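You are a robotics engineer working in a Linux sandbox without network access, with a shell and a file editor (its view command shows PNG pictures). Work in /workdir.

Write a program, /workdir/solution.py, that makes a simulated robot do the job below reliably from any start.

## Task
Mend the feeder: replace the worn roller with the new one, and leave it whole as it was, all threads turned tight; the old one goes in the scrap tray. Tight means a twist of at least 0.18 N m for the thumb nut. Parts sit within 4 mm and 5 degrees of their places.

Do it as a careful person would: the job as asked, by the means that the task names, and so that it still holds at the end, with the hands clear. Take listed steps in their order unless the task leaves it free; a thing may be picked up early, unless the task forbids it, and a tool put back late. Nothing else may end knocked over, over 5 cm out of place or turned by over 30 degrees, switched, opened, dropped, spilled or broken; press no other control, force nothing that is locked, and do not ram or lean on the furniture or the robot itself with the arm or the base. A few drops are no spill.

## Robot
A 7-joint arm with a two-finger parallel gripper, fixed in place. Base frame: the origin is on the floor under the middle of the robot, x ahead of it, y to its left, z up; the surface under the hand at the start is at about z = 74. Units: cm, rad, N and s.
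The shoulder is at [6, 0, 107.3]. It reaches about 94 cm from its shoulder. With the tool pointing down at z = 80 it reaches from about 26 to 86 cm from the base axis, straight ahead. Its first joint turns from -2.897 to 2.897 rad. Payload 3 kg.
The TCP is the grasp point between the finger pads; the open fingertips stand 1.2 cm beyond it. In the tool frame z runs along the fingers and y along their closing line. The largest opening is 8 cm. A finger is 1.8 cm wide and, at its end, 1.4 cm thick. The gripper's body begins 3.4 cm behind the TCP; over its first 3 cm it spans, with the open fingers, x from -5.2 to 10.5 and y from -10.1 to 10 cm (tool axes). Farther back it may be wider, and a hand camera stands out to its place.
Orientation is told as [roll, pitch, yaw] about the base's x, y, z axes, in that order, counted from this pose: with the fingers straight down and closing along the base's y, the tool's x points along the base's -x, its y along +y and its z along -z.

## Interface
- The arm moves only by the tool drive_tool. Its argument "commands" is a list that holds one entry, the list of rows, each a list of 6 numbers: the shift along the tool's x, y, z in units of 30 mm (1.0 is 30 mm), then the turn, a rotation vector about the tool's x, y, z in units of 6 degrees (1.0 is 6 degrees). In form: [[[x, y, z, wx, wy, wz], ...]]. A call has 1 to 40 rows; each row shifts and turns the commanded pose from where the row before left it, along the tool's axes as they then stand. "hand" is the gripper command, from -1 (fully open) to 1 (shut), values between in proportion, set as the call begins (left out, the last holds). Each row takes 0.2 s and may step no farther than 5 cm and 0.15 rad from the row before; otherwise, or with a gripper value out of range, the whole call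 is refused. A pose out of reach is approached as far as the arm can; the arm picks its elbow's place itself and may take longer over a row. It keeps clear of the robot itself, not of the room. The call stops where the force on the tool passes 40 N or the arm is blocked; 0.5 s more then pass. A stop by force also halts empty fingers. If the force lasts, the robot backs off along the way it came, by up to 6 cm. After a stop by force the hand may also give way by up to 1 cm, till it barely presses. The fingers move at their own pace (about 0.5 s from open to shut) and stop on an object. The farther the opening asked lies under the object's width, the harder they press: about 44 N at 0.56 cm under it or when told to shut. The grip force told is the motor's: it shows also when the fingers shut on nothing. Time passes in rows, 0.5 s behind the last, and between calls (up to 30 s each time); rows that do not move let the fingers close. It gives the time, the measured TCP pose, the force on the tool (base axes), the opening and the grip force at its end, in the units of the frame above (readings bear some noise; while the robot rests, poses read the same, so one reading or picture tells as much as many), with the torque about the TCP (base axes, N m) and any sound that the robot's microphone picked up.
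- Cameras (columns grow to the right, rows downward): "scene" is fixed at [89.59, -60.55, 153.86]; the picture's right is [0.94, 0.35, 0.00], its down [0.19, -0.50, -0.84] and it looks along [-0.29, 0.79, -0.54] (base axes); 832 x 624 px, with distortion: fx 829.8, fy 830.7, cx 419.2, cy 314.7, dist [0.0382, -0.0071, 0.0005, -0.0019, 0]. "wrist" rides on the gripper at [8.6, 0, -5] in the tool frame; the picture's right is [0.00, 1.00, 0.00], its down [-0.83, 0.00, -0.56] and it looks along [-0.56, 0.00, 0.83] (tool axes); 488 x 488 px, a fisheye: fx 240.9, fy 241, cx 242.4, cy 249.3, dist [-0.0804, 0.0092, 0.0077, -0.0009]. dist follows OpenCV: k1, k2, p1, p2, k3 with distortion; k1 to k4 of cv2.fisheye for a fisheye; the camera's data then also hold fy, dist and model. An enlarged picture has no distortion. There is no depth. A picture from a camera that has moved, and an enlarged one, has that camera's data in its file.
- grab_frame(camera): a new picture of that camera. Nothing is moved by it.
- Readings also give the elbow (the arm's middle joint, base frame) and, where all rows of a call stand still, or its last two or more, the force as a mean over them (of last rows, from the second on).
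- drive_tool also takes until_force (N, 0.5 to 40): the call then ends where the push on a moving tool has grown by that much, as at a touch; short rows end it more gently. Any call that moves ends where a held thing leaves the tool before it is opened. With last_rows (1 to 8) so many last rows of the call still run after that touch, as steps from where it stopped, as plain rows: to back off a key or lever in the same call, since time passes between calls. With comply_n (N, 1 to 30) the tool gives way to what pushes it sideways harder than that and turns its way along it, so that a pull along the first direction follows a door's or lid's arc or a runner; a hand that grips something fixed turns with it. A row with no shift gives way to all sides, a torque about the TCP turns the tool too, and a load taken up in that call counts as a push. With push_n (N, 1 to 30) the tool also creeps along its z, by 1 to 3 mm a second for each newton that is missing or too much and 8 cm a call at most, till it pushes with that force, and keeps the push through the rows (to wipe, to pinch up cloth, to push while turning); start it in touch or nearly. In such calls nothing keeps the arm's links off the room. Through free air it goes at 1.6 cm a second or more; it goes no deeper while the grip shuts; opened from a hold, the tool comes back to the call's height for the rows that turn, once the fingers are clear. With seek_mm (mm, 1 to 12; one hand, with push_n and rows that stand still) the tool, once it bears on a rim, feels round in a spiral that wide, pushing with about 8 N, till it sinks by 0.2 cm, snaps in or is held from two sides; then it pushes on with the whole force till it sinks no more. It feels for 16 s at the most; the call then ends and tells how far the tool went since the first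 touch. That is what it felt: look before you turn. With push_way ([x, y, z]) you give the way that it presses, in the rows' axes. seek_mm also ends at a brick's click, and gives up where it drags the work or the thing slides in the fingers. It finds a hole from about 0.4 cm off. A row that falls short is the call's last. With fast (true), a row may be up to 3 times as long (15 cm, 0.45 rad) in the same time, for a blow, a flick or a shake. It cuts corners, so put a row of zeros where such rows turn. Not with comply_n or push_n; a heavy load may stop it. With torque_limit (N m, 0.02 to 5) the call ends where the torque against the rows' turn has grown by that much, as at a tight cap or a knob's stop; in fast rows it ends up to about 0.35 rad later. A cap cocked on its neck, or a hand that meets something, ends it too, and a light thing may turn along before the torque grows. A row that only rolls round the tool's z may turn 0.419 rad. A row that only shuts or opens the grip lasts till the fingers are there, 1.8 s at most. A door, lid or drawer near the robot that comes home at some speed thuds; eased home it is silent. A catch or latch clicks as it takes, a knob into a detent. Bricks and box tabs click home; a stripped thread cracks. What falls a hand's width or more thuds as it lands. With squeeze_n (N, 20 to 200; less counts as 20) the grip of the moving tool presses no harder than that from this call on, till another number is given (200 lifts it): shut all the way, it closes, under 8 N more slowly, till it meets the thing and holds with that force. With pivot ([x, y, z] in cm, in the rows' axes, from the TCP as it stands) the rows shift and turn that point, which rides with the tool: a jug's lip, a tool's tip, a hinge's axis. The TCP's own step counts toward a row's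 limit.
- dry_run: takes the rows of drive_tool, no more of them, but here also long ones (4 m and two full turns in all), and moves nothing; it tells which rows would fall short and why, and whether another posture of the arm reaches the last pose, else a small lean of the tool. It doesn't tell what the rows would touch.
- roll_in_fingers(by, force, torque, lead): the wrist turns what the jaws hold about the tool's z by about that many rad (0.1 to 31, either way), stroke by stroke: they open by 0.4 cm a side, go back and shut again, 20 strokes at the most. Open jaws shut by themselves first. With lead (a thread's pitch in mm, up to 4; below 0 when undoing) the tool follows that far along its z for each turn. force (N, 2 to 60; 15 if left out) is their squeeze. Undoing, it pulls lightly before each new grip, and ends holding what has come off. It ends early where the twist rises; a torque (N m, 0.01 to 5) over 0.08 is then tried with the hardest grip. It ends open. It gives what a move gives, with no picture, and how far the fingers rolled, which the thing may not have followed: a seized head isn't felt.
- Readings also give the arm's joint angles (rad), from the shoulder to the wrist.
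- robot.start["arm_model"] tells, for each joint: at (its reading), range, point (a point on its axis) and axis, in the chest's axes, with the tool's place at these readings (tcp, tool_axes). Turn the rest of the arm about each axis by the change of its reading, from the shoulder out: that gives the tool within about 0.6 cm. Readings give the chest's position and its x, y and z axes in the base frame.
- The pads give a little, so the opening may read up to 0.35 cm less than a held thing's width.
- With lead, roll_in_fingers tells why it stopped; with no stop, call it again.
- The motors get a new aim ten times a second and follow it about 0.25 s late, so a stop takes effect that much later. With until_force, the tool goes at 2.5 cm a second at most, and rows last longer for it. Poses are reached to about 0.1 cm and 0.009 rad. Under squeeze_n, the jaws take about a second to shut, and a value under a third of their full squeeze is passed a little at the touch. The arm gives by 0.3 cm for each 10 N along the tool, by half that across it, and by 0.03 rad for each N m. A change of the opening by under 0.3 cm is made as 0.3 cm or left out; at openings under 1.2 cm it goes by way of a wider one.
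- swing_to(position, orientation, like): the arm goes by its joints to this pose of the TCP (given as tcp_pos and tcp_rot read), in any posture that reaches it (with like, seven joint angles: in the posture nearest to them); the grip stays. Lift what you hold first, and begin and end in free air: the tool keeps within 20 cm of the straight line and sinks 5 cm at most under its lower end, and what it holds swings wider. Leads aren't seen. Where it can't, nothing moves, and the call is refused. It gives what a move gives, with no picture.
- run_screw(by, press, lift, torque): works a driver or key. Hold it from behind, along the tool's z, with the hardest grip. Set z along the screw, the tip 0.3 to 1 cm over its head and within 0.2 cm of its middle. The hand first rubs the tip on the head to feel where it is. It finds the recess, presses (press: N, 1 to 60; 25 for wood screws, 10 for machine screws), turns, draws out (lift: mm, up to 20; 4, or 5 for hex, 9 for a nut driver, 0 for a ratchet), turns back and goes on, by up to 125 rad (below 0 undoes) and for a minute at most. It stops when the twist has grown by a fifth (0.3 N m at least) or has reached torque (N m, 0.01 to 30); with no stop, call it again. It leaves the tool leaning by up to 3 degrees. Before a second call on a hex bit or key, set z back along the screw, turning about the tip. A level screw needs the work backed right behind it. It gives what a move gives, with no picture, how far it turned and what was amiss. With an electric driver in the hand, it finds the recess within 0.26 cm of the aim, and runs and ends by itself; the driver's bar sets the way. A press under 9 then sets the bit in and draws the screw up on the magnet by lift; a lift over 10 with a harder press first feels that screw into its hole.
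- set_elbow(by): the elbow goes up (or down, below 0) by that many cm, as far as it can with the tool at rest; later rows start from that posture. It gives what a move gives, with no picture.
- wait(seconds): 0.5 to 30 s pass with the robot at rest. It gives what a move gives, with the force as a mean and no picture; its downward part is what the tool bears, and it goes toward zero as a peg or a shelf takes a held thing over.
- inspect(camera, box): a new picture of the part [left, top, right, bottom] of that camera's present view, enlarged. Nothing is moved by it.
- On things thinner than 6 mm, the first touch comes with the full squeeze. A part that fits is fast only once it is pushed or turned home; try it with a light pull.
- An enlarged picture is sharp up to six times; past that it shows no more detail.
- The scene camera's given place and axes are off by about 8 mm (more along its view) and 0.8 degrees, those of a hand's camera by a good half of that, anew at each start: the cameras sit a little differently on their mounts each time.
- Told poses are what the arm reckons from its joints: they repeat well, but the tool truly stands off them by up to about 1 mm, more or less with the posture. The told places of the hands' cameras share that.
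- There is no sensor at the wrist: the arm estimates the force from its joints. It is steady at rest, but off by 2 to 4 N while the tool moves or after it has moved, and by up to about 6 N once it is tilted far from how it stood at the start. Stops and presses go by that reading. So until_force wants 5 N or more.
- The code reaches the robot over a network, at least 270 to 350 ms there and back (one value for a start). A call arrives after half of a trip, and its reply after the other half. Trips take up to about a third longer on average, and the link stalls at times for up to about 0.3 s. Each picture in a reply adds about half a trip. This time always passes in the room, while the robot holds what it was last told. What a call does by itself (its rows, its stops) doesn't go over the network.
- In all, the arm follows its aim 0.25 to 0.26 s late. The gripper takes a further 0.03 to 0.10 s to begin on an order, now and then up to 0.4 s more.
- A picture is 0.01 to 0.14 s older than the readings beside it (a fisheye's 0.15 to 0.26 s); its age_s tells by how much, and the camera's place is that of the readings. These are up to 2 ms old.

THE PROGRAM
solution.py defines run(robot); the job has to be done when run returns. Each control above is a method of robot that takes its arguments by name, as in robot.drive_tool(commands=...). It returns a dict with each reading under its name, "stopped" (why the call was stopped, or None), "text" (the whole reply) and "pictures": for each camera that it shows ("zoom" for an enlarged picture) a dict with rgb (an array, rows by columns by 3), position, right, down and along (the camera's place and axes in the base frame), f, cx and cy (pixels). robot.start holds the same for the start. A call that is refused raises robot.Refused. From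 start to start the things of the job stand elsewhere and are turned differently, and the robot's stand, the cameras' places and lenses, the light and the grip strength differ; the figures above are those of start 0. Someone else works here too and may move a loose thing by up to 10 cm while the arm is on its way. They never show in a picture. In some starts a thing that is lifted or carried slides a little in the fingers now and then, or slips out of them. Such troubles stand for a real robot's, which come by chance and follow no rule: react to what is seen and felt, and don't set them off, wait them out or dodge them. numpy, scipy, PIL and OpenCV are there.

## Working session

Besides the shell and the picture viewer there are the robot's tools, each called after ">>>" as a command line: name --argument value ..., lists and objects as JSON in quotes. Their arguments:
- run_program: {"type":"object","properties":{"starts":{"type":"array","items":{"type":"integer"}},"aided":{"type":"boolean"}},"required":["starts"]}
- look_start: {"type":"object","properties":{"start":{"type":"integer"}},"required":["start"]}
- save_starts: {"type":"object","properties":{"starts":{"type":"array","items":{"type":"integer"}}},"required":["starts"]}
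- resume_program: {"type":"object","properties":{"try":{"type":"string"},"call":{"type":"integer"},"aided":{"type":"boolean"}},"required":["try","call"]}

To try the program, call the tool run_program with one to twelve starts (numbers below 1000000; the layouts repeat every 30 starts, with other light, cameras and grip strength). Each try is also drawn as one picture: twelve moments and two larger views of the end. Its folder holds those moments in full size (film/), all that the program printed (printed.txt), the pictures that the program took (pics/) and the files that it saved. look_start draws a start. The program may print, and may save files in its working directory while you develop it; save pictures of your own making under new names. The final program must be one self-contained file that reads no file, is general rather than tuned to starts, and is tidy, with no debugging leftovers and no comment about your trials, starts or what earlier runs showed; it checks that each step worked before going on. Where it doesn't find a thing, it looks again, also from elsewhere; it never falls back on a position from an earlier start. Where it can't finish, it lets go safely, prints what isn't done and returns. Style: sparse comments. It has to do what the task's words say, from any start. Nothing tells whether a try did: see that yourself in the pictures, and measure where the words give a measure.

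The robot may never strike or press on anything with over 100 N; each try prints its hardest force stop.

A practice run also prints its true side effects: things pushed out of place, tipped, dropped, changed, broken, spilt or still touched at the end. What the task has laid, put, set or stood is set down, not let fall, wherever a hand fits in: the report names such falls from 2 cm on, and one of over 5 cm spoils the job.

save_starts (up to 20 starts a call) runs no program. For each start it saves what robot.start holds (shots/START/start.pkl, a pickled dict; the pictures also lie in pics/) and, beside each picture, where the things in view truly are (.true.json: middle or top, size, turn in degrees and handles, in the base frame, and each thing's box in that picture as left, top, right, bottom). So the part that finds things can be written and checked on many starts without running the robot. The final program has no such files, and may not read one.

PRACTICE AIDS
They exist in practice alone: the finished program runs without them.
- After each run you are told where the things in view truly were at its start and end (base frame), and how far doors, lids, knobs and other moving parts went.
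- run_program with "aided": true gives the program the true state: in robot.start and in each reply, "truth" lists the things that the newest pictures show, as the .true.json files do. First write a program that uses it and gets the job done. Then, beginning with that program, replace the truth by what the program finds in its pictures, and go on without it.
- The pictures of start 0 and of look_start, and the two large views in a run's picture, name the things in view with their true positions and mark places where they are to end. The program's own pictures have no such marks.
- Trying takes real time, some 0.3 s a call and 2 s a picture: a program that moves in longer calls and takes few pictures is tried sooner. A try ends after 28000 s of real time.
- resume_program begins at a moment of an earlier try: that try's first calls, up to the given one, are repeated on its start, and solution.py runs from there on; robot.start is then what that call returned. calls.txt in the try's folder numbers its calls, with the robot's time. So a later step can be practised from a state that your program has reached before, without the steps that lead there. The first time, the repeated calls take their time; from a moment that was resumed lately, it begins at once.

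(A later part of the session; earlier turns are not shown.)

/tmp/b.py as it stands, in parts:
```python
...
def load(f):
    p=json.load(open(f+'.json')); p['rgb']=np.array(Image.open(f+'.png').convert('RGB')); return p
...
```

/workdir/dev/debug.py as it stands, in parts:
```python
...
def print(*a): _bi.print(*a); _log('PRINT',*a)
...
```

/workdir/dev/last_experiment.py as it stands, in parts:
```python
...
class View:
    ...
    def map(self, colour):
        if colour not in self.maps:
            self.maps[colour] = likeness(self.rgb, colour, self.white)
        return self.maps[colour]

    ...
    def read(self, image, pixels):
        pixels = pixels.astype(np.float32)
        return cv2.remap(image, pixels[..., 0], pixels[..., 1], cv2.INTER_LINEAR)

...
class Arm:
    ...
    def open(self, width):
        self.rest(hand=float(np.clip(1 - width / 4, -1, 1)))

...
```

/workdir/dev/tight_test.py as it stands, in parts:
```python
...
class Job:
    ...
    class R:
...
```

```bash
cd /workdir && cat src/6_job.py
```

```text
# ---------------------------------------------------------------- the job

TIGHT = 0.3  # N m; well over the 0.18 asked for, since the arm only estimates the twist
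NUT_OPENING = 4.8

# Where the hand looks from, in the feeder's frame: x, y, height and yaw in degrees.
OVERVIEW = (-4, -5, 37, 90)
OVER_NUT = (STUD_X, 0, 13, 135)
CLOSE_VIEWS = [(0, 1, 20, 90), (-8, 0, 19, 35), (0, 0, 17, 180), (STUD_X, 0, 14, 225), (STUD_X, 0, 14, 45), OVER_NUT]
LOOKOUTS = [OVERVIEW, (-18, -5, 28, 40), (0, -20, 26, 90), (16, -5, 28, 150), (0, -8, 26, 225)]

# For each seat: how far the part sinks once it is lined up, and the shifts and turns to try if it lands on an edge.
RING = [(0.18 * k * np.cos(a), 0.18 * k * np.sin(a), 0) for k in (1, 2) for a in rad(np.arange(0, 360, 60 / k))]
SEATING = {
    "new roller": (4.4, [(0, 0, 0), (0.25, 0, 0), (-0.25, 0, 0), (0, 0.3, 0), (0, -0.3, 0)]),
    "bar": (2.6, [(0, 0, 0), (0, 0, 0.02), (0, 0, -0.02), *RING[:6]]),
    "nut": (0.5, [(0, 0, 0), *RING]),
}


class Job:
    def __init__(self, robot):
        self.robot = robot
        self.arm = Arm(robot)
        self.mount = np.eye(4)
        self.places = {}
        self.lost = {}
        self.earlier = {}
        self.shunned = []
        self.overview = None
        self.held = None
        self.grasp = None

    # ---- what is known

    def things(self, *without):
        return [(SOLIDS[name], T) for name, T in self.places.items() if name not in without]

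    def seat(self, name):
        return self.places["feeder"] @ SEATS[name]

    def lose(self, name):
        self.lost[name] = self.places.pop(name)

    def in_seat(self, name):
        """Whether a part sits in its place; the nut may stand at any height on the stud."""
        if name == self.held or name not in SEATS or name not in self.places:
            return False
        off = inv(self.seat(name)) @ self.places[name]
        aligned = {"nut": off[2, 2], "bar": min(abs(off[0, 0]), off[2, 2])}.get(name, off[0, 0]) > 0.99
        return aligned and norm(off[:2, 3]) < 0.6 and -0.35 < off[2, 3] < 0.35 + THREAD * (name == "nut")

    def on_feeder(self, name):
        points = carry(self.places[name], thing_skin(name))
        return clearance(points, [(SOLIDS["feeder"], self.places["feeder"])]) < 0.4 or points[:, 2].min() > BENCH + 5

    def in_tray(self, name):
        self.need(name, "tray")
        points = carry(inv(self.places["tray"]) @ self.places[name], thing_skin(name))
        return name != self.held and (np.abs(points) < (8.6, 5.6, 5.2)).all()

    # ---- seeing

    def look(self):
        picture = self.robot.grab_frame(camera="wrist")["pictures"]["wrist"]
        return View(picture, self.mount, [(hand_parts(round(self.arm.width, 1)), self.arm.pose)])

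    def lookout(self, x, y, height, yaw, feeder=None):
        feeder = self.places["feeder"] if feeder is None else feeder
        return self.arm.within_reach(upright(carry(feeder, (x, y, height)), heading(feeder) + rad(yaw)))

    def look_from(self, lookout):
        self.travel(self.lookout(*lookout))
        self.arm.untwist()
        return self.look()

    def look_around(self, point):
        views = []
        for turn in np.array([2.1, 0.7, -0.7, -2.1]) * np.copysign(1, self.arm.wrist):
            for height in (11, 14, 18, 24):
                tool = upright(point + UP * height, bearing(point) + WRIST_MIDDLE + turn) @ pose((3, 0, 0))
                tool = self.arm.within_reach(tool)
                if self.room(tool) > 2:
                    with suppress(Trouble):
                        self.travel(tool)
                    views.append(self.look())
                    break
        return views

    def sight_feeder(self):
        """Rough poses of the feeder from the scene camera or, failing that, from the hand's."""
        for turn in (None, None, 0, 45, 90, -45):
            if turn is None:
                view = View(self.robot.grab_frame(camera="scene")["pictures"]["scene"])
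            else:
                self.arm.move(upright(carry(pose(turn=UP * rad(turn)), (50, 0, BENCH + 40)), rad(turn)))
                view = self.look()
            yield from candidates(view, "feeder", WHOLE_FEEDER, count=5)[:2]

    def survey(self):
        """Find the feeder, calibrate the hand's camera on it, and find what lies around."""
        self.places, self.lost = {}, {}
        x, y, z = self.arm.pose[:3, 3]
        self.arm.move(upright((x, y, max(z, BENCH + 35)), bearing((x, y))))
        self.arm.untwist()
        for rough in self.sight_feeder():
            self.arm.move(self.lookout(*OVERVIEW, rough))
            self.overview = self.look()
            found = candidates(self.overview, "feeder", WHOLE_FEEDER, count=3)
            if found:
                break
        else:
            raise Trouble("the feeder was not found")
        views = [self.overview]
        self.mount[:] = np.eye(4)
        self.calibrate(views, found[0], (8, 5, 3))
        self.find_board(views)
        for lookout in CLOSE_VIEWS:
            views.append(self.look_from(lookout))
            self.calibrate(views, self.places["feeder"], (12, 8, 5, 3))
        if self.calibrate(views, self.places["feeder"], (5, 3, 2, 2)) < 0.5:
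            raise Trouble("the feeder could not be measured")
        self.find_board(views[:3])
        self.lost = dict.fromkeys(("tray", "cradle", "new roller"))

    def calibrate(self, views, guess, reaches):
        self.places["feeder"], share = fit(views, WHOLE_FEEDER, guess, LYING, reaches, calibrate=True)
        for name in ("nut", "bar", "worn roller"):
            self.places[name] = self.seat(name)
        return share

    def find_board(self, views):
        score, guess = board_guess(views[:1], self.places["feeder"])
        if score > 0.25:
            self.places["board"] = fit(views, MODELS["board"], guess, LYING, others=self.things("board"))[0]

    def check(self, name, views, least=0.4):
        """Refine a thing's pose, or count it as lost if at least that much of it should show and it doesn't."""
        known, things = self.places[name], self.things(name)
        views = [view for view in views if shown(view, name, known, things) >= least]
        if views:
            T = confirm(sorted(views, key=lambda view: gap(view.camera, known))[:3], name, known, things)
            if T is None:
                self.lose(name)
            elif not self.in_seat(name) or gap(T, known) > 0.6:
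                self.places[name] = T

    def search(self, name, tour):
        """The pose of a lost thing, or None. A dark part is told by what has changed since it was last seen."""
        if name in STANDING:
            return next((T for T in (spot(view, name, self.things()) for view in tour) if T is not None), None)
        colour, known, things = LOOKS[name].colour, [], self.things()
        cue = "change" if colour == "dark" else colour
        if name in self.earlier:
            old_tour, old = self.earlier[name]
            known = [old[name], self.lost[name], raised(self.seat(name), THREAD * (name == "nut"))]
            moved = [key for key in old if key not in self.places or mismatch(old[key], self.places[key]) > 0.7]
            ghosts = [(SOLIDS[key], self.places[key]) for key in moved if key in self.places]
            ghosts += [(SOLIDS[key], old[key]) for key in moved if old[key][2, 3] > BENCH + 4]
            for view, old_view in zip(tour, old_tour):
                view.compare(old_view, ghosts)
        for point in suspects(tour, name, cue, self.places["feeder"], things) + [T[:3, 3] for T in known[:2]]:
            close = self.look_around(point)
            if not close:
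                continue
            guesses = [T for T in known if norm(T[:3, 3] - point) < 5]
            if name != "bar":
                guesses += attitudes(close, name, colour, point, things)
            if cue == "change":
                guesses += [fit(tour, MODELS[name], T, FREE, (10, 6, 3), things)[0]
                            for T in attitudes(tour, name, cue, point, things)]
            T = locate(close, name, guesses, things)
            if T is not None:
                return T @ pose(turn=UP * np.pi) if name == "bar" and T[:3, 0] @ known[0][:3, 0] < 0 else T
        return None

    def take_stock(self):
        """Look over the bench from all sides and find what has moved."""
        self.arm.open(8.0)
        tour = [self.look_from(lookout) for lookout in LOOKOUTS]
        self.overview = tour[0]
        for name in list(self.places):
            if name not in ("feeder", "board") and not self.in_seat(name):
                self.check(name, tour, 0.7)
        for name in [name for name in LOOKS if name in self.lost]:
            T = self.search(name, tour)
            if T is not None:
                self.places[name] = T
                del self.lost[name]
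        self.earlier.update(dict.fromkeys(self.places, (tour, dict(self.places))))

    def need(self, *names):
        for name in names:
            if name not in self.places:
                raise Trouble(f"the {name} was not found")

    def find(self, name):
        """Make sure of a thing that should lie before the hand."""
        if name in self.places:
            self.check(name, [self.look()])
        if name in self.lost:
            self.take_stock()
        self.need(name)

    # ---- moving

    def room(self, tool):
        skin = hand_skin(round(self.arm.width, 1))
        if self.held:
            skin = np.vstack([skin, carry(inv(self.grasp.tool), thing_skin(self.held))])
        return room_for(carry(tool, skin), self.things(self.held), 2.5)

    def passable(self, route):
        stops = [self.arm.pose, *route]
        for a, b in zip(stops, stops[1:]):
            step = unit(b[:3, 3] - a[:3, 3])
            straight = gap(a, b) < 1 or max(abs(step[2]), abs(step @ a[:3, 2])) > 0.98
            needed = 1.0
            if straight and norm(turn_of(inv(a) @ b)) < 0.1:
                needed = min(needed, self.room(a) - 0.3, self.room(b) - 0.3)
            path = way(a, b, 1.5, self.arm.wrist if a is stops[0] else None)
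            if any(self.arm.stretch(tool) > WRIST_REACH + 0.3 or self.room(tool) < needed for tool in path):
                return False
        return True

    def route(self, tool):
        """The stops of the shortest free way, or None."""
        line = way(self.arm.pose, tool, 2.0, self.arm.wrist)
        start, middle = self.arm.pose, line[len(line) // 2]
        routes = [[tool]]
        for height, stops in product((5, 8, 10, 12, 14, 17, 22, 30), ((start, tool), (start, middle), (middle, tool))):
            stops = [raised(T, max(BENCH + height - T[2, 3], 0)) for T in stops]
            routes.append([T for T in stops if gap(T, start) > 0.3 and gap(T, tool) > 0.3] + [tool])
        routes.sort(key=lambda route: sum(gap(a, b) + 1 for a, b in zip([start, *route], route)))
        return next((route for route in routes if self.passable(route)), None)

    def travel(self, tool, tolerance=0.5):
        route = self.route(tool)
        if route is None:
            self.ease(raised(self.arm.pose, 5), 12)
            route = self.route(tool)
        if route is None:
            raise Blocked("there is no free way for the hand")
        for stop in route[:-1]:
            self.move(stop)
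        self.move(tool, tolerance)

    def approach(self, tool, hover, tolerance=0.5):
        """Travel to where the hand hovers before a grasp or a release; plans avoid that one if it fails."""
        try:
            self.travel(hover, tolerance)
        except Blocked:
            self.arm.blocked.append(tool)
            raise

    def move(self, tool, tolerance=0.5):
        try:
            self.arm.move(tool, 2.5 if self.held else 4.0, tolerance)
        finally:
            self.check_grip()

    def ease(self, tool, force=8.0, step=0.4):
        reached = self.arm.ease(tool, force, step)
        self.check_grip()
        return reached

    # ---- holding

    def check_grip(self):
        name = self.held
        if name:
            self.places[name] = self.arm.pose @ inv(self.grasp.tool)
            if abs(self.arm.width - self.grasp.size) > 0.45:
                self.lose(name)
                self.let_go(self.grasp.size + RELEASE)
                raise Trouble(f"the {name} slipped out of the fingers")

    def feel(self):
        """Measure how the held thing sits in the fingers now."""
        name, tool, view = self.held, self.arm.pose, self.look()

        def settle(x, z, pitch):
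            guess = tool @ pose((x, 0, z), (0, pitch, 0)) @ inv(self.grasp.tool)
            return fit([view], MODELS[name], guess, IN_HAND, (12, 8, 5, 3, 2, 2), self.things(name), tool)

        T, share = settle(0, 0, 0)
        if share < 0.55:
            slides = grid((0, -0.7, 0.7), (0, -0.4, 0.4, 0.9), rad([0, -12, 12]))
            T, share = max((settle(*slide) for slide in slides), key=lambda result: result[1])
        if share > 0.35:
            self.grasp = self.grasp._replace(tool=inv(T) @ tool)
            self.places[name] = T

    def plan(self, name, goals=()):
        detours = [(cost + 8, T) for cost, T in self.free_places(name)]
        return best_grasp(self.arm, name, self.places[name], [*goals, *detours], self.things(name))

    def pick(self, name, goals=()):
        """Take a thing with a grasp that also suits one of the goals, or else a free place on the bench."""
        if self.held:
            self.park()
        for looks in range(5):
            plan = self.plan(name, goals)
            if plan is None:
                self.lose(name)
                raise Trouble(f"the hand cannot get at the {name}")
            grasp, tool = plan
            hover = backed(tool, 5)
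            if looks and gap(hover, self.arm.pose) < 1.5 and norm(turn_of(inv(hover) @ self.arm.pose)) < 0.3:
                break
            self.arm.open(grasp.opening)
            self.approach(tool, hover)
            if self.in_seat(name):
                break
            self.find(name)
        self.arm.open(grasp.opening)
        self.approach(tool, hover, 0.12)
        self.ease(tool)
        if gap(self.arm.pose, tool) < 0.35:
            self.arm.shut()
        if abs(self.arm.width - grasp.size) > 0.3:
            self.arm.blocked.append(tool)
            self.let_go(grasp.opening)
            self.lose(name)
            raise Trouble(f"the {name} was missed")
        self.lift(name, grasp)

    def lift(self, name, grasp):
        self.held, self.grasp = name, grasp
        here = self.arm.pose
        ways_out = [out(here, height) for out in (raised, backed) for height in np.arange(1.0, 8.0, 0.5)]
        clear = next((T for T in ways_out if self.room(T) > 1.2 and self.passable([T])), raised(here, 6))
        if not self.ease(clear, 18, 0.5):
            self.arm.blocked.append(here)
            self.ease(here)
            self.let_go(grasp.opening)
            self.lose(name)
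            raise Trouble(f"the {name} is caught")
        self.feel()

    def let_go(self, opening):
        self.arm.open(opening)
        self.held = None
        self.ease(backed(self.arm.pose, 5), 12, 0.5)

    def bring(self, goals, height):
        """Carry the held thing to above the best of the goals; returns that goal, or None if the grasp suits none."""
        goals = stations(self.held, goals)
        for looks in range(4):
            _, tool, goal = best_release(self.arm, goals, self.grasp, self.things(self.held))
            if tool is None:
                return None
            if looks and gap(raised(tool, height), self.arm.pose) < 1.5:
                break
            self.approach(tool, raised(tool, height))
            self.feel()
        return goal

    def set_down(self, goal):
        name = self.held
        self.travel(raised(goal @ self.grasp.tool, 1.5), 0.2)
        self.ease(raised(goal @ self.grasp.tool, -0.6), 7, 0.3)
        if self.places[name][2, 3] > goal[2, 3] + 0.6:
            self.shunned.append(goal[:3, 3])
            self.ease(raised(self.arm.pose, 4), 15)
            raise Trouble(f"something is in the way of the {name}")
        self.let_go(self.grasp.size + RELEASE)
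        self.places[name] = goal
        if "roller" not in name and tilt(goal) > 0.05:
            self.lose(name)
        self.find(name)

    def free_places(self, name):
        """Costed poses for a part on bare stretches of the bench in front of the feeder."""
        feeder, skin, view = self.places["feeder"], thing_skin(name), self.overview
        spaces = []
        for x, y, yaw in grid(span(24, 3), np.arange(-25.0, -8.0, 2.0), [0] if name == "nut" else rad([0, 60, -60])):
            T = feeder @ pose((x, y, -skin[:, 2].min()), UP * yaw)
            points = carry(T, skin[::5])
            room = min([clearance(points, self.things(name), 6.0), *[norm(T[:3, 3] - p) - 5 for p in self.shunned]])
            bare = np.nan_to_num(view.shows("bench", points * (1, 1, 0) + UP * BENCH)).mean()
            if room > 2.0:
                cost = gap(T, self.seat(name)) / 15 + 3 * ramp(room, 6, 2) + 4 * ramp(bare, 0.9, 0.5) + abs(yaw)
                spaces.append((cost, yaw, T))
        spaces.sort(key=first)
        places = []
        for lean, extra in RESTS[name].items():
            rest = pose(turn=(rad(lean), 0, 0))
            rest = raised(rest, skin[:, 2].min() - carry(rest, skin)[:, 2].min())
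            turns = ([0] if lean == 0 else range(0, 360, 30)) if name == "nut" else (0, 180)
            chosen = [space for yaw in {s[1] for s in spaces} for space in [s for s in spaces if s[1] == yaw][:6]]
            places += [(cost + extra + 4 * height, raised(spun(T @ rest, rad(turn)), height))
                       for cost, _, T in chosen for turn in turns for height in (0, 0.5, 1)]
        return places

    def park(self):
        goal = self.bring(self.free_places(self.held), 3)
        if goal is None:
            raise Trouble(f"there is no room for the {self.held}")
        self.set_down(goal)

    def fetch(self, name, goals, height):
        """Get a part to above one of its goals, with fresh grasps by way of the bench where needed."""
        for _ in range(5):
            if self.held != name:
                self.pick(name, goals)
            goal = self.bring(goals, height)
            if goal is not None:
                return goal
            self.park()
        raise Trouble(f"no grasp on the {name} suits its place")

    # ---- the nut

    def nut_grasp(self, height):
        """The tool on the stud's axis, as it is turned now, to hold the nut that far above its seat."""
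        return upright(raised(self.seat("nut"), height + 0.5)[:3, 3], heading(self.arm.pose @ DOWN))

    def nut_height(self):
        view, seat = self.look(), self.seat("nut")
        self.places["nut"] = max((fit([view], MODELS["nut"], raised(seat, height), ON_STUD, others=self.things("nut"))
                                  for height in np.arange(0, 1, 0.25)), key=lambda result: result[1])[0]
        self.check("nut", [view], 0.0)
        if "nut" in self.lost or not self.in_seat("nut"):
            self.let_go(NUT_OPENING)
            raise Trouble("the nut is not on the stud")
        return float(np.clip(self.places["nut"][2, 3] - seat[2, 3], 0, THREAD))

    def reach_nut(self):
        self.arm.open(NUT_OPENING)
        self.travel(self.lookout(*OVER_NUT), 0.12)
        if not self.ease(self.nut_grasp(self.nut_height())):
            self.let_go(NUT_OPENING)
            raise Trouble("the fingers do not get round the nut")

    def unscrew(self):
        self.reach_nut()
        for _ in range(10):
            height = self.nut_height()
            self.move(self.nut_grasp(height), 0.15)
            if height > THREAD - 0.15:
                self.arm.shut()
                if self.arm.ease(raised(self.arm.pose, 0.8), 10, 0.2):
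                    return self.lift("nut", GRASPS["nut"][0])
                self.arm.open(NUT_OPENING)
                self.move(self.nut_grasp(height), 0.15)
            self.arm.roll(-np.clip((THREAD - height) / PITCH, 0.5, 2))
            if self.arm.width < NUT_OPENING - 1:
                return self.lift("nut", GRASPS["nut"][0])
        self.let_go(NUT_OPENING)
        raise Trouble("the nut does not come off")

    def tighten(self):
        """Turn the nut on in small steps with the hardest grip; returns the twist that it has borne."""
        self.arm.open(NUT_OPENING)
        self.move(upright(self.nut_grasp(0)[:3, 3], heading(self.places["feeder"]) + rad(150)), 0.1)
        self.arm.rest()
        slack = self.arm.twist
        self.arm.shut()
        for _ in range(40):
            self.arm.go(self.arm.aim @ pose(turn=UP * 0.03))
            self.arm.rest()
            if self.arm.twist - slack > TIGHT + 0.05:
                break
        strained = self.arm.twist
        self.arm.open(NUT_OPENING)
        return strained - self.arm.twist

    # ---- the steps

    def prepare(self):
        """Take stock, and clear the feeder of what has fallen on it."""
        if not self.held:
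            self.take_stock()
            for name in ("bar", "nut"):
                if name in self.places and not self.in_seat(name) and self.on_feeder(name) and self.plan(name):
                    self.pick(name)
                    self.park()

    def take_off(self, name):
        self.need(name)
        if self.in_seat(name):
            self.unscrew() if name == "nut" else self.pick(name)
        if self.held:
            self.park()

    def scrap(self):
        name = "worn roller"
        if not self.in_tray(name):
            goals = [(norm((x, y)) / 2, self.places["tray"] @ pose((x, y, 2.4), UP * yaw) @ pose((-0.5, 0, 0)))
                     for x in (0, -1, 1) for y in (0, -1, 1) for yaw in (0, np.pi)]
            self.set_down(self.fetch(name, goals, 4))
            self.find("tray")
        if not self.in_tray(name):
            raise Trouble("the worn roller is not in the tray")

    def refit(self, name, height=0.0):
        """Lower a part onto its seat, or that far above it, and let it go."""
        self.need(name)
        if self.in_seat(name):
            return
        depth, misses = SEATING[name]
        seat = raised(self.seat(name), height)
        goals = [(0.0, seat), (4.0, spun(seat, np.pi))] if name == "bar" else [(0.0, seat)]
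        goal = self.fetch(name, goals, depth + 1.3)
        for x, y, turn in misses:
            aim = shifted(spun(goal, turn), self.places["feeder"][:3, :3] @ (x, y, 0))
            self.move(raised(aim @ self.grasp.tool, depth + 0.4), 0.07)
            self.ease(raised(aim @ self.grasp.tool, -0.3), 10, 0.25)
            self.feel()
            if self.places[name][2, 3] < seat[2, 3] + 0.25:
                self.let_go(self.grasp.size + RELEASE)
                self.places[name] = goal
                self.find(name)
                if not self.in_seat(name):
                    raise Trouble(f"the {name} does not sit right")
                return
            self.ease(raised(self.arm.pose, seat[2, 3] + depth + 0.5 - self.places[name][2, 3]), 18)
        self.park()
        raise Trouble(f"the {name} does not go into its place")

    def screw_on(self):
        self.refit("nut", THREAD - 0.05)
        self.reach_nut()
        for _ in range(10):
            height = self.nut_height()
            self.move(self.nut_grasp(height), 0.15)
            stalled = self.arm.roll(min(height / PITCH + 0.5, 2))
            if stalled and height < 3 * PITCH and self.tighten() > TIGHT:
                break
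        else:
            self.let_go(NUT_OPENING)
            raise Trouble("the nut does not get tight")
        self.let_go(NUT_OPENING)
        if self.nut_height() > 0.2:
            raise Trouble("the nut is not down on the bar")

    def withdraw(self):
        """Set down what is still held and take the hand away."""
        try:
            if self.held:
                self.park()
        finally:
            if self.held:
                self.arm.ease(raised(self.arm.pose, BENCH - self.arm.pose[2, 3]))
                self.let_go(8.0)
            if "feeder" in self.places:
                self.travel(self.lookout(*OVERVIEW))


def run(robot):
    job = Job(robot)
    steps = [
        ("find the feeder", job.survey),
        ("take the thumb nut off", lambda: job.take_off("nut")),
        ("take the pressure bar off", lambda: job.take_off("bar")),
        ("lay the worn roller in the scrap tray", job.scrap),
        ("fit the new roller", lambda: job.refit("new roller")),
        ("put the pressure bar back", lambda: job.refit("bar")),
        ("screw the thumb nut on tight", job.screw_on),
    ]
    setbacks = 0
    while steps and setbacks < 6:
        text, step = steps[0]
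        try:
            if step != job.survey:
                job.prepare()
            step()
            steps, setbacks = steps[1:], 0
        except Exception as trouble:
            print(f"Trying to {text}: {trouble}.")
            setbacks += 1
    try:
        job.withdraw()
    except Exception as trouble:
        print(f"Withdrawing: {trouble}.")
    print("Not done: " + "; ".join(text for text, _ in steps) + "." if steps else "The feeder is mended.")
```

```bash
cd /workdir && diff dev/final_v5.py <(cat src/*.py); ls runs | tail -15; ls dev
```

```text
861,862c861,864
<             if not self.go(tool, step) and self.stopped:
<                 raise Blocked("the arm was stopped on its way")
---
>             if not self.go(tool, step):
>                 if self.stopped:
>                     raise Blocked("the arm was stopped on its way")
>                 self.untwist()
869,870c871,872
<         """Bring the elbow back over the line to the hand, if it has wandered; the hand needs room around it."""
<         if max(abs(self.joints[2]), abs(self.joints[4])) > 0.5:
---
>         """Bring the elbow back over the line to the hand, if it has wandered and the hand is high enough to swing."""
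>         if max(abs(self.joints[2]), abs(self.joints[4])) > 0.5 and self.pose[2, 3] > BENCH + 25:
1103,1104c1105
<         if lookout in LOOKOUTS:
<             self.arm.untwist()
---
>         self.arm.untwist()
1132a1134,1136
>         x, y, z = self.arm.pose[:3, 3]
>         self.arm.move(upright((x, y, max(z, BENCH + 35)), bearing((x, y))))
>         self.arm.untwist()
1555c1559,1560
<             if self.arm.roll(min(height / PITCH + 0.5, 2)) and self.tighten() > TIGHT:
---
>             stalled = self.arm.roll(min(height / PITCH + 0.5, 2))
>             if stalled and height < 3 * PITCH and self.tighten() > TIGHT:
049_start146
049_start25
049_start26
049_start311
049_start341
049_start371
049_start401
049_start56
049_start8
049_start86
050_start311
051_start311
052_start311
053_start311
054_start311
base.py
brief.sh
cam0.py
cases.py
chk.py
col.py
debug.py
dims.py
e1.py
e10.py
e11.py
e12.py
e2.py
e3.py
e4.py
e5.py
e6.py
e7.py
e8.py
e9.py
final_v5.py
last_experiment.py
lay.py
lib.py
m.png
m1.png
m15.pkl
m2.png
m3.png
mont.py
recheck.py
recheck2.py
show.py
src_v1
src_v3
src_v4
src_v5
sub.py
sum.sh
t1.py
t10.py
t2.py
t3.py
t4.py
t5.py
t6.py
t7.py
t8.py
t9.py
tight_test.py
tw.py
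```

```bash
cd /workdir && ls shots | tr '\n' ' '; cat runs/049_start311/printed.txt | head -30; for r in 050 051 052 053 054; do echo == $r; head -c 1800 runs/${r}_start311/printed.txt; done
```

```text
0 1 10 11 12 13 14 15 16 17 18 19 2 20 21 22 23 24 25 26 27 28 29 3 30 31 311 32 33 34 35 36 37 38 39 4 5 6 7 8 9 at [-20.  36. 107.] J[ 1.  -0.7  1.1  2.4  0.6  1.2  1.7]    t4.1 J[ 1.2 -0.5  0.9  2.3  0.4  1.2 -0.2]     t9.9 J[-0.1 -1.3  1.2  1.9  1.2  1.8 -0.7] SHORT    t11.3 J[-0.1 -1.3  1.2  1.9  1.2  1.8 -0.7] SHORT    t12.8 J[-0.1 -1.3  1.2  1.9  1.2  1.8 -0.7] SHORT    t14.4 J[-0.1 -1.3  1.2  1.9  1.2  1.8 -0.7] SHORT    t15.8 J[-0.1 -1.3  1.2  1.9  1.2  1.8 -0.7] SHORT FAIL the arm fell short
== 050
{'at': [0.97494, -0.67876, 1.08367, 2.36126, 0.63303, 1.21684, 1.6996], 'range': [[-2.86234, 2.86234], [-1.72788, 1.72788], [-2.86234, 2.86234], [0.10472, 3.03687], [-2.86234, 2.86234], [-0.57596, 3.12414], [-3.64774, 2.07694]], 'point': [[6.0, 0.0, 0.0], [6.0, 0.0, 0.0], [-5.13, -16.42, 24.6], [-9.48, -9.84, 27.02], [-19.24, 27.54, 19.96], [-19.24, 27.54, 19.96], [-20.37, 36.27, 9.26]], 'axis': [[0.0, 0.0, 1.0], [-0.8277, 0.5612, 0.0], [-0.3524, -0.5196, 0.7784], [-0.7734, -0.3066, -0.5548], [-0.1203, 0.9303, -0.3464], [-0.9918, -0.1282, 0.0002], [-0.0002, 0.0003, -1.0]], 'slides': [False, False, False, False, False, False, False], 'tcp': [-20.37, 36.28, -0.74], 'tool_axes': [[-1.0, 0.0002, 0.0002], [0.0002, 1.0, 0.0003], [-0.0002, 0.0003, -1.0]]}
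[1.239, -0.496, 0.86, 2.342, 0.407, 1.169, -0.215]
refused it found no way there; nothing moved
refused it found no way there; nothing moved
refused it found no way there; nothing moved
refused it found no way there; nothing moved
== 051
False [-0.079, -1.285, 1.227, 1.943, 1.176, 1.773, 0.222]
elbow 5.8 [-0.079, -1.285, 1.227, 1.944, 1.176, 1.772, 0.223] [-22.8, 10.01, 118.89] [-5.82, 53.23, 108.99] ['chest position: [-0.0, -0.01, 107.3]', 'chest axes: [[1.0, 0.0, 0.0], [0.0, 1.0, 0.0], [0.0, 0.0, 1.0]]'] None
elbow 6.9 [-0.079, -1.285, 1.227, 1.944, 1.176, 1.772, 0.223] [-22.8, 10.01, 118.89] [-5.82, 53.23, 108.99] ['chest position: [-0.0, -0.01, 107.3]', 'chest axes: [[1.0, 0.0, 0.0], [0.0, 1.0, 0.0], [0.0, 0.0, 1.0]]'] None
False [-0.079, -1.285, 1.227, 1.944, 1.176, 1.772, 0.223]
True [0.555, -1.36, 1.094, 2.248, 1.094, 1.792, -0.745]
elbow 13.5 [1.182, -0.531, 0.908, 2.337, 0.438, 1.189, -0.241] [-4.4, -8.3, 137.1] [-20.28, 36.31, 108.99] ['chest position: [0.02, 0.0, 107.3]', 'chest axes: [[1.0, 0.0, -0.0001], [0.0, 1.0, -0.0001], [0.0001, 0.0001, 1.0]]'] None
refused it found no way there; nothing moved
False [-0.091, -1.3, 1.199, 1.923, 1.18, 1.813, -0.703]
== 052
119 True [1.147, -0.527, 0.93, 2.325, 0.454, 1.19, -0.257]
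   refused it found no way there; nothing moved
110 True [0.709, -0.869, 1.091, 2.314, 0.757, 1.391, -0.48]
   refused it found no way there; nothing moved
100 True [0.176, -1.531, 1.035, 2.278, 1.173, 1.941, -0.789]
   refused it found no way there; nothing moved
90 False [0.012, -1.714, 0.963, 2.278, 1.267, 2.119, -0.848]
   refused it found no way there; nothing moved
75 False [0.012, -1.714, 0.963, 2.278, 1.267, 2.119, -0.848]
   refused it found no way there; nothing moved
60 False [0.012, -1.714, 0.963, 2.278, 1.267, 2.119, -0.848]
   refused it found no way there; nothing moved
45 False [0.012, -1.714, 0.963, 2.278, 1.267, 2.119, -0.848]
   refused it found no way there; nothing moved
30 False [0.012, -1.714, 0.963, 2.278, 1.267, 2.119, -0.848]
   refused it found no way there; nothing moved
L False [-0.145, -1.431, 1.119, 2.032, 1.227, 1.901, -0.749]
90 False [-0.11, -1.52, 1.065, 2.128, 1.241, 1.962, -0.782]
   refused it found no way there; nothing moved
100 True [0.145, -1.573, 1.021, 2.265, 1.194, 1.99, -0.805]
   refused it found no way there; nothing moved
110 True [0.38, -1.422, 1.073, 2.253, 1.124, 1.843, -0.749]
   refused it found no way there; nothing moved
119 True [0.496, -1.445, 1.075, 2.231, 1.15, 1.868, -0.77]
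   refused it found no way there; nothing moved
130 True [0.665, -1.41, 1.094, 2.21, 1.15, 1.841, -0.77]
   swing ok 31.4 [1.71, -0.337, 0.609, 2.318, 0.216, 1.112, -0.073]
L False [-0.079, -1.276, 1.213, 1.902, 1.166, 1.796, -0.691]
== 053
h40 30 would fall short: row 21, 23,   30 (row 21: the arm would meet the robot's body; short by 3.7 cm and 0.087 rad; another posture of the arm reaches the last pose)
h45 31 would fall short: row 20, 23,   31 (row 20: the arm would meet the robot's body; short by 1.2 cm and 0.035 rad; another posture of the arm reaches the last pose)
h50 31 would fall short: row 17, 22,   31 (row 17: the arm would meet the robot's body; short by 1.0 cm and 0.122 rad; another posture of the arm reaches the last pose)
h55 32 would fall short: row 13, 14,   32 (row 13: the arm would meet the robot's body; short by 1.3 cm and 0.122 rad; another posture of the arm reaches the last pose)
h60 33 would fall short: row 11, 12,   25 (row 11: the arm would meet the robot's body; short by 1.6 cm and 0.122 rad; another posture of the arm reaches the last pose)
h65 33 would fall short: row 9, 10, 1 , 25 (row 9: the arm would meet the robot's body; short by 1.3 cm and 0.087 rad; another posture of the arm reaches the last pose)
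h70 34 would fall short: row 8, 9, 10 , 25 (row 8: the arm would meet the robot's body; short by 1.7 cm and 0.087 rad; another posture of the arm reaches the last pose)
refused it found no way there; nothing moved
== 054
[-21.96, 43.98, 112.0] [-0.002, -0.694, -0.002] [0.374, -0.85, 1.557, 1.761, 0.182, 1.627, 1.815] [-19.0, -0.99, 128.28] False
[-22.05, 43.95, 112.0] [0.007, -0.698, -0.524] [0.061, -1.237, 1.382, 1.456, 0.59, 2.129, 1.939] [-23.81, 6.3, 119.1] False
[-21.88, 44.09, 112.03] [0.0, -1.049, -0.52] [-0.101, -1.421, 1.361, 1.196, 0.428, 2.356, 1.745] [-24.01, 11.19, 113.69] False
```

>>> save_starts --starts '[311,341,371,401,431,461,491,521,551,581,326,356,386,416,446,476,506,536,566,596]'

```text
shots/311: start.pkl, pics/000_scene.true.json, pics/000_wrist.true.json
shots/341: start.pkl, pics/000_scene.true.json, pics/000_wrist.true.json
shots/371: start.pkl, pics/000_scene.true.json, pics/000_wrist.true.json
shots/401: start.pkl, pics/000_scene.true.json, pics/000_wrist.true.json
shots/431: start.pkl, pics/000_scene.true.json, pics/000_wrist.true.json
shots/461: start.pkl, pics/000_scene.true.json, pics/000_wrist.true.json
shots/491: start.pkl, pics/000_scene.true.json, pics/000_wrist.true.json
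shots/521: start.pkl, pics/000_scene.true.json, pics/000_wrist.true.json
shots/551: start.pkl, pics/000_scene.true.json, pics/000_wrist.true.json
shots/581: start.pkl, pics/000_scene.true.json, pics/000_wrist.true.json
shots/326: start.pkl, pics/000_scene.true.json, pics/000_wrist.true.json
shots/356: start.pkl, pics/000_scene.true.json, pics/000_wrist.true.json
shots/386: start.pkl, pics/000_scene.true.json, pics/000_wrist.true.json
shots/416: start.pkl, pics/000_scene.true.json, pics/000_wrist.true.json
shots/446: start.pkl, pics/000_scene.true.json, pics/000_wrist.true.json
shots/476: start.pkl, pics/000_scene.true.json, pics/000_wrist.true.json
shots/506: start.pkl, pics/000_scene.true.json, pics/000_wrist.true.json
shots/536: start.pkl, pics/000_scene.true.json, pics/000_wrist.true.json
shots/566: start.pkl, pics/000_scene.true.json, pics/000_wrist.true.json
shots/596: start.pkl, pics/000_scene.true.json, pics/000_wrist.true.json
```

```bash
cd /workdir && cat > dev/st.py <<'E'
import pickle,glob,numpy as np,os
rows=[]
for d in sorted(glob.glob('shots/*'),key=lambda d:int(d.split('/')[1])):
    s=pickle.load(open(d+'/start.pkl','rb'))
    p=s['tcp_pos']; n=int(d.split('/')[1])
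    if n%30 in (11,26) or abs(np.degrees(np.arctan2(p[1],p[0])))>80:
        print(n,n%30,np.round(p,0),round(np.degrees(np.arctan2(p[1],p[0]))),s['joint angles'],s['elbow'])
E
python3 dev/st.py
```

```text
8 8 [  1.  41. 110.] 89 [1.002, -0.536, 0.62, 2.436, 0.326, 1.176, 1.422] [-3.61, -6.1, 137.91]
11 11 [ 31.  46. 112.] 56 [1.044, -0.091, 0.028, 2.042, 0.002, 1.19, 1.07] [8.5, 4.68, 139.5]
12 12 [  5.  39. 109.] 82 [1.157, -0.552, 0.391, 2.525, 0.222, 1.143, 1.401] [-0.92, -7.9, 138.19]
26 26 [ 33.  36. 108.] 47 [0.974, -0.309, -0.051, 2.386, -0.016, 1.065, 0.932] [5.39, -1.7, 139.91]
37 7 [ -0.  52. 112.] 90 [0.424, -0.326, 1.157, 2.079, 0.318, 1.213, 1.445] [-3.49, 4.01, 138.29]
311 11 [-20.  36. 107.] 119 [0.976, -0.679, 1.084, 2.361, 0.634, 1.216, 1.7] [-9.48, -9.81, 134.31]
326 26 [ 13.  37. 108.] 71 [1.363, -0.534, 0.017, 2.583, 0.01, 1.093, 1.374] [4.0, -8.79, 138.7]
341 11 [  2.  50. 112.] 87 [0.887, -0.222, 0.709, 2.135, 0.155, 1.18, 1.522] [1.3, 2.79, 139.49]
356 26 [ 16.  38. 110.] 68 [1.302, -0.506, 0.021, 2.512, 0.01, 1.138, 1.316] [3.72, -7.8, 138.88]
371 11 [  6.  41. 110.] 82 [1.234, -0.48, 0.302, 2.459, 0.152, 1.15, 1.442] [1.2, -6.39, 139.01]
386 26 [-24.  33. 102.] 126 [1.084, -0.599, 1.155, 2.429, 0.627, 1.073, 1.831] [-7.7, -9.69, 135.29]
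401 11 [  7.  55. 104.] 83 [1.538, 0.037, 0.016, 2.096, 0.0, 1.009, 1.553] [6.19, 9.41, 138.6]
416 26 [ 44.  32. 109.] 36 [0.695, -0.182, 0.003, 2.215, 0.0, 1.108, 0.698] [7.79, 1.59, 139.91]
431 11 [  8.  54. 111.] 82 [1.389, -0.051, 0.145, 2.039, 0.009, 1.154, 1.531] [6.0, 6.58, 139.32]
446 26 [-19.  36. 112.] 117 [1.0, -0.698, 0.965, 2.29, 0.572, 1.34, 1.688] [-8.7, -10.39, 134.51]
461 11 [ -6.  41. 102.] 99 [1.297, -0.367, 0.553, 2.536, 0.236, 0.934, 1.677] [0.51, -3.39, 139.31]
476 26 [  2.  38. 105.] 87 [1.15, -0.543, 0.503, 2.597, 0.293, 1.052, 1.443] [-1.79, -7.62, 138.1]
491 11 [  5.  55. 104.] 85 [1.576, 0.049, 0.01, 2.093, 0.0, 1.0, 1.587] [5.91, 9.81, 138.49]
506 26 [ 22.  34. 107.] 57 [1.114, -0.545, 0.017, 2.618, 0.01, 1.068, 1.124] [1.81, -8.29, 138.6]
521 11 [  6.  43. 109.] 83 [1.145, -0.396, 0.401, 2.396, 0.169, 1.117, 1.443] [0.91, -3.38, 139.41]
536 26 [ 33.  45. 106.] 53 [1.019, -0.049, 0.005, 2.166, -0.002, 1.023, 1.026] [9.49, 5.7, 139.31]
551 11 [ 10.  40. 112.] 76 [1.307, -0.499, 0.138, 2.429, 0.072, 1.206, 1.403] [2.79, -7.41, 138.99]
566 26 [ -3.  44. 106.] 94 [0.904, -0.403, 0.815, 2.4, 0.337, 1.051, 1.504] [-3.18, -1.91, 138.59]
581 11 [ 21.  43. 107.] 64 [1.222, -0.272, 0.007, 2.377, 0.003, 1.04, 1.229] [5.69, -0.52, 139.99]
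596 26 [-22.  51. 103.] 113 [2.229, 0.154, -0.168, 1.983, 0.03, 1.007, 2.047] [-0.8, 11.02, 137.3]
```

```bash
cd /workdir && cat > dev/fk.py <<'E'
import pickle,numpy as np
from scipy.spatial.transform import Rotation as R
from scipy.optimize import minimize
s=pickle.load(open('shots/311/start.pkl','rb')); m=s['arm_model']; C=np.array(s['chest position'])
def fk(q):
    T=np.eye(4); P=[];A=[]
    for k in range(7):
        p=np.array(m['point'][k]);a=np.array(m['axis'][k])
        P.append(T[:3,:3]@p+T[:3,3]+C);A.append(T[:3,:3]@a)
        M=np.eye(4);M[:3,:3]=R.from_rotvec(a*(q[k]-m['at'][k])).as_matrix();M[:3,3]=p-M[:3,:3]@p
        T=T@M
    return np.array(P),np.array(A),T[:3,:3]@np.array(m['tcp'])+T[:3,3]+C
stuck=[[-0.079,-1.285,1.227,1.943,1.176,1.773,0.222],[-0.091,-1.3,1.199,1.923,1.18,1.813,-0.703],[0.012,-1.714,0.963,2.278,1.267,2.119,-0.848],
[0.709,-0.869,1.091,2.314,0.757,1.391,-0.48],[0.176,-1.531,1.035,2.278,1.173,1.941,-0.789],[-0.145,-1.431,1.119,2.032,1.227,1.901,-0.749],[0.374,-0.85,1.557,1.761,0.182,1.627,1.815],[0.061,-1.237,1.382,1.456,0.59,2.129,1.939],[-0.101,-1.421,1.361,1.196,0.428,2.356,1.745],
m['at'],[1.239,-0.496,0.86,2.342,0.407,1.169,-0.215],[1.71,-0.337,0.609,2.318,0.216,1.112,-0.073],[1.084,-0.599,1.155,2.429,0.627,1.073,1.831],[1.0,-0.698,0.965,2.29,0.572,1.34,1.688]]
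if __name__=='__main__':
  for q in stuck:
    P,A,t=fk(q)
    w=P[4];a=A[4]
    print(np.round(q,2),'elbow',P[3].round(1),'fore0',(w-38.4*a).round(1),'wrist',w.round(1),'tcp',t.round(1))
E
python3 dev/fk.py
```

```text
[-0.08 -1.28  1.23  1.94  1.18  1.77  0.22] elbow [-22.8  10.1 118.9] fore0 [-29.7  13.4 122. ] wrist [-10.3  45.7 129.6] tcp [ -5.8  53.2 108.9]
[-0.09 -1.3   1.2   1.92  1.18  1.81 -0.7 ] elbow [-22.8  10.3 118.6] fore0 [-29.7  13.6 121.7] wrist [-10.5  45.6 130.8] tcp [ -6.   53.1 110. ]
[ 0.01 -1.71  0.96  2.28  1.27  2.12 -0.85] elbow [-26.    6.4 107.5] fore0 [-32.7  10.7 109.6] wrist [-10.7  34.9 129.6] tcp [ -4.8  41.5 109. ]
[ 0.71 -0.87  1.09  2.31  0.76  1.39 -0.48] elbow [-15.2  -8.6 130.6] fore0 [-20.7  -6.7 136.5] wrist [-15.6  30.7 129.7] tcp [-14.3  39.4 109. ]
[ 0.18 -1.53  1.03  2.28  1.17  1.94 -0.79] elbow [-26.2   1.5 112.8] fore0 [-33.    4.9 115.7] wrist [-12.3  34.1 129.6] tcp [ -7.2  41.3 108.9]
[-0.14 -1.43  1.12  2.03  1.23  1.9  -0.75] elbow [-23.4  11.8 115.3] fore0 [-29.9  16.1 117.9] wrist [ -6.7  43.9 130.4] tcp [ -1.   50.7 109.7]
[ 0.37 -0.85  1.56  1.76  0.18  1.63  1.82] elbow [-19.   -1.  128.2] fore0 [-25.3  -1.7 133.6] wrist [-33.6  35.5 129.2] tcp [-22.   43.9 111.9]
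[ 0.06 -1.24  1.38  1.46  0.59  2.13  1.94] elbow [-23.8   6.3 119.1] fore0 [-31.5   4.9 121.6] wrist [-35.6  42.2 129.8] tcp [-22.  44. 112.]
[-0.1  -1.42  1.36  1.2   0.43  2.36  1.74] elbow [-24.   11.1 113.7] fore0 [-32.    9.  114.2] wrist [-41.2  45.  123.7] tcp [-21.9  44.  112. ]
[ 0.97 -0.68  1.08  2.36  0.63  1.22  1.7 ] elbow [ -9.5  -9.8 134.3] fore0 [-14.6  -8.2 140.6] wrist [-19.2  27.5 127.3] tcp [-20.4  36.3 106.6]
[ 1.24 -0.5   0.86  2.34  0.41  1.17 -0.22] elbow [ -3.3  -7.7 137.7] fore0 [ -7.2  -5.8 144.6] wrist [-17.7  27.9 129.7] tcp [-20.3  36.3 109. ]
[ 1.71 -0.34  0.61  2.32  0.22  1.11 -0.07] elbow [  1.9  -4.7 139.4] fore0 [ -1.6  -2.8 146.6] wrist [-21.8  25.1 129.6] tcp [-27.   32.2 108.9]
[ 1.08 -0.6   1.16  2.43  0.63  1.07  1.83] elbow [ -7.7  -9.8 135.3] fore0 [-13.2  -8.  141.2] wrist [-21.9  24.7 122.9] tcp [-24.2  33.2 102.2]
[ 1.   -0.7   0.96  2.29  0.57  1.34  1.69] elbow [ -8.7 -10.4 134.5] fore0 [-13.4  -9.4 141.3] wrist [-17.8  27.8 132.5] tcp [-18.8  36.5 111.8]
```

View /workdir/shots/311/pics/000_scene.png

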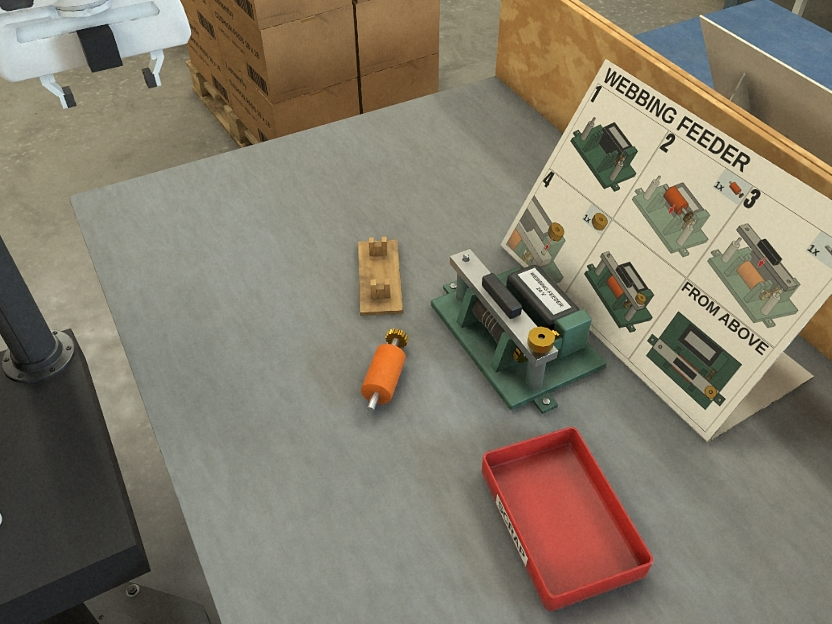

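```bash
cd /workdir && cat > solution.py <<'E'
import numpy as np
from scipy.spatial.transform import Rotation as R
def run(robot):
    s=robot.start; m=s['arm_model']; C=np.array(s['chest position'])
    D=R.from_rotvec((0,np.pi,0)).as_matrix()
    def fk(q):
        T=np.eye(4)
        for k in range(7):
            p=np.array(m['point'][k]);a=np.array(m['axis'][k])
            M=np.eye(4);M[:3,:3]=R.from_rotvec(a*(q[k]-m['at'][k])).as_matrix();M[:3,3]=p-M[:3,:3]@p
            T=T@M
        Rm=T[:3,:3]@np.array(m['tool_axes']).T
        return T[:3,:3]@np.array(m['tcp'])+T[:3,3]+C, R.from_matrix(Rm@D).as_euler('xyz')
    def swing(q):
        p,e=fk(q)
        try:
            r=robot.swing_to(position=p.tolist(),orientation=e.tolist(),like=list(map(float,q)))
            return np.round(r['joint angles'],2),r['stopped'],np.round(r['contact_force'])
        except robot.Refused as x:
            return str(x)[:70]
    q0=np.array(m['at'])
    for k in range(4):
        for d in (-0.15,0.15,-0.5,0.5):
            q=q0.copy();q[k]+=d
            r=swing(q);print(k,d,fk(q)[0].round(),r)
            if not isinstance(r,str): print('    back',swing(q0))
E
```

```text
(no output)
```

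>>> run_program --starts '[311]'

```text
start 311: the program ran to its end; ended at 30 s after 25 calls; force stops 0; side effects: none; picture: runs/056_start311/film.png
truly, at the start (base frame, cm): new roller middle [8.7, 55.4, 76.0], turned 137.0 degrees; pressure bar middle [10.0, 71.5, 82.5], turned 0.0 degrees; thumb nut middle [18.8, 71.5, 83.2], turned 0.0 degrees; worn roller middle [10.5, 71.5, 78.5], turned 0.0 degrees; scrap tray top [35.7, 63.7, 74.4], turned -9.0 degrees; roller cradle middle [-8.9, 63.2, 75.8], turned -24.0 degrees
truly, at the end (base frame, cm): new roller middle [8.7, 55.4, 76.0], turned 137.0 degrees; pressure bar middle [10.0, 71.5, 82.5], turned 0.0 degrees; thumb nut middle [18.8, 71.5, 83.2], turned 0.0 degrees; worn roller middle [10.5, 71.5, 78.5], turned 0.0 degrees; scrap tray top [35.7, 63.7, 74.4], turned -9.0 degrees; roller cradle middle [-8.9, 63.2, 75.8], turned -24.0 degrees
0 -0.15 [-15.  40. 107.] it found no way there; nothing moved
0 0.15 [-25.  32. 107.] (array([ 1.12, -0.68,  1.08,  2.36,  0.63,  1.22,  1.7 ]), None, array([-1.,  0.,  0.]))
    back (array([ 0.98, -0.67,  1.08,  2.36,  0.63,  1.22,  1.7 ]), None, array([-1.,  1., -0.]))
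0 -0.5 [  0.  44. 107.] it found no way there; nothing moved
0 0.5 [-35.  19. 107.] (array([ 1.47, -0.68,  1.09,  2.36,  0.64,  1.22,  1.7 ]), None, array([-0., -0.,  0.]))
    back (array([ 0.98, -0.67,  1.08,  2.36,  0.63,  1.22,  1.7 ]), None, array([-1.,  0.,  0.]))
1 -0.15 [-20.  36. 109.] (array([ 0.98, -0.82,  1.08,  2.36,  0.63,  1.22,  1.7 ]), None, array([-2.,  1.,  0.]))
    back (array([ 0.98, -0.68,  1.08,  2.36,  0.63,  1.22,  1.7 ]), None, array([-1., -1.,  1.]))
1 0.15 [-21.  36. 104.] it found no way there; nothing moved
1 -0.5 [-21.  35. 114.] (array([ 0.98, -1.17,  1.08,  2.36,  0.62,  1.21,  1.71]), None, array([-2., -1.,  2.]))
    back it found no way there; nothing moved
1 0.5 [-22.  34.  99.] it found no way there; nothing moved
2 -0.15 [-16.  39. 110.] it found no way there; nothing moved
2 0.15 [-24.  33. 103.] (array([ 0.98, -0.67,  1.23,  2.36,  0.63,  1.22,  1.7 ]), None, array([ 0., -0.,  1.]))
    back (array([ 0.96, -0.69,  1.09,  2.36,  0.65,  1.23,  1.69]), None, array([-2.,  1.,  0.]))
2 -0.5 [ -3.  42. 118.] it found no way there; nothing moved
2 0.5 [-30.  23.  93.] (array([ 0.97, -0.67,  1.59,  2.36,  0.62,  1.22,  1.71]), None, array([-0., -1., -0.]))
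    back (array([ 0.98, -0.67,  1.08,  2.36,  0.63,  1.21,  1.7 ]), None, array([-2., -0.,  0.]))
3 -0.15 [-25.  38. 113.] (array([ 0.98, -0.67,  1.08,  2.21,  0.62,  1.22,  1.71]), None, array([-0., -0.,  0.]))
    back (array([ 0.98, -0.67,  1.08,  2.36,  0.63,  1.21,  1.7 ]), None, array([-1., -0.,  1.]))
3 0.15 [-15.  33. 101.] (array([ 0.98, -0.68,  1.08,  2.51,  0.63,  1.22,  1.7 ]), None, array([-1.,  1.,  1.]))
    back (array([ 0.98, -0.67,  1.08,  2.36,  0.62,  1.21,  1.7 ]), None, array([ 0., -1.,  0.]))
3 -0.5 [-36.  38. 128.] (array([ 0.98, -0.67,  1.08,  1.86,  0.63,  1.22,  1.7 ]), None, array([-0., -0.,  0.]))
    back (array([ 0.97, -0.69,  1.09,  2.36,  0.64,  1.22,  1.69]), None, array([-1., -0.,  0.]))
3 0.5 [-4. 23. 91.] it found no way there; nothing moved
```

```bash
cd /workdir && python3 - <<'E'
s=open('solution.py').read()
i=s.index("    q0=np.array")
s=s[:i]+'''    q0=np.array(m['at'])
    def sw(q,tag=''):
        r=swing(np.array(q,float)); print(tag,np.round(q,2),fk(q)[0].round(),r); return not isinstance(r,str)
    for j2,j4 in ((0,1.9),(0,1.6),(0,1.3),(0,1.0),(-0.4,1.3),(-0.4,1.0),(0,0.7)):
        b=2.45
        q=[b,j2,0,j4,0,1.2,1.0]
        if not sw(q,'up'): continue
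        ok=True
        for bb in (2.2,1.9,1.6):
            if not sw([bb,j2,0,j4,0,1.2,1.0],'   turn'): ok=False;break
        if ok: break
        sw(q,'   back')
'''
open('solution.py','w').write(s)
E
```

```text
(no output)
```

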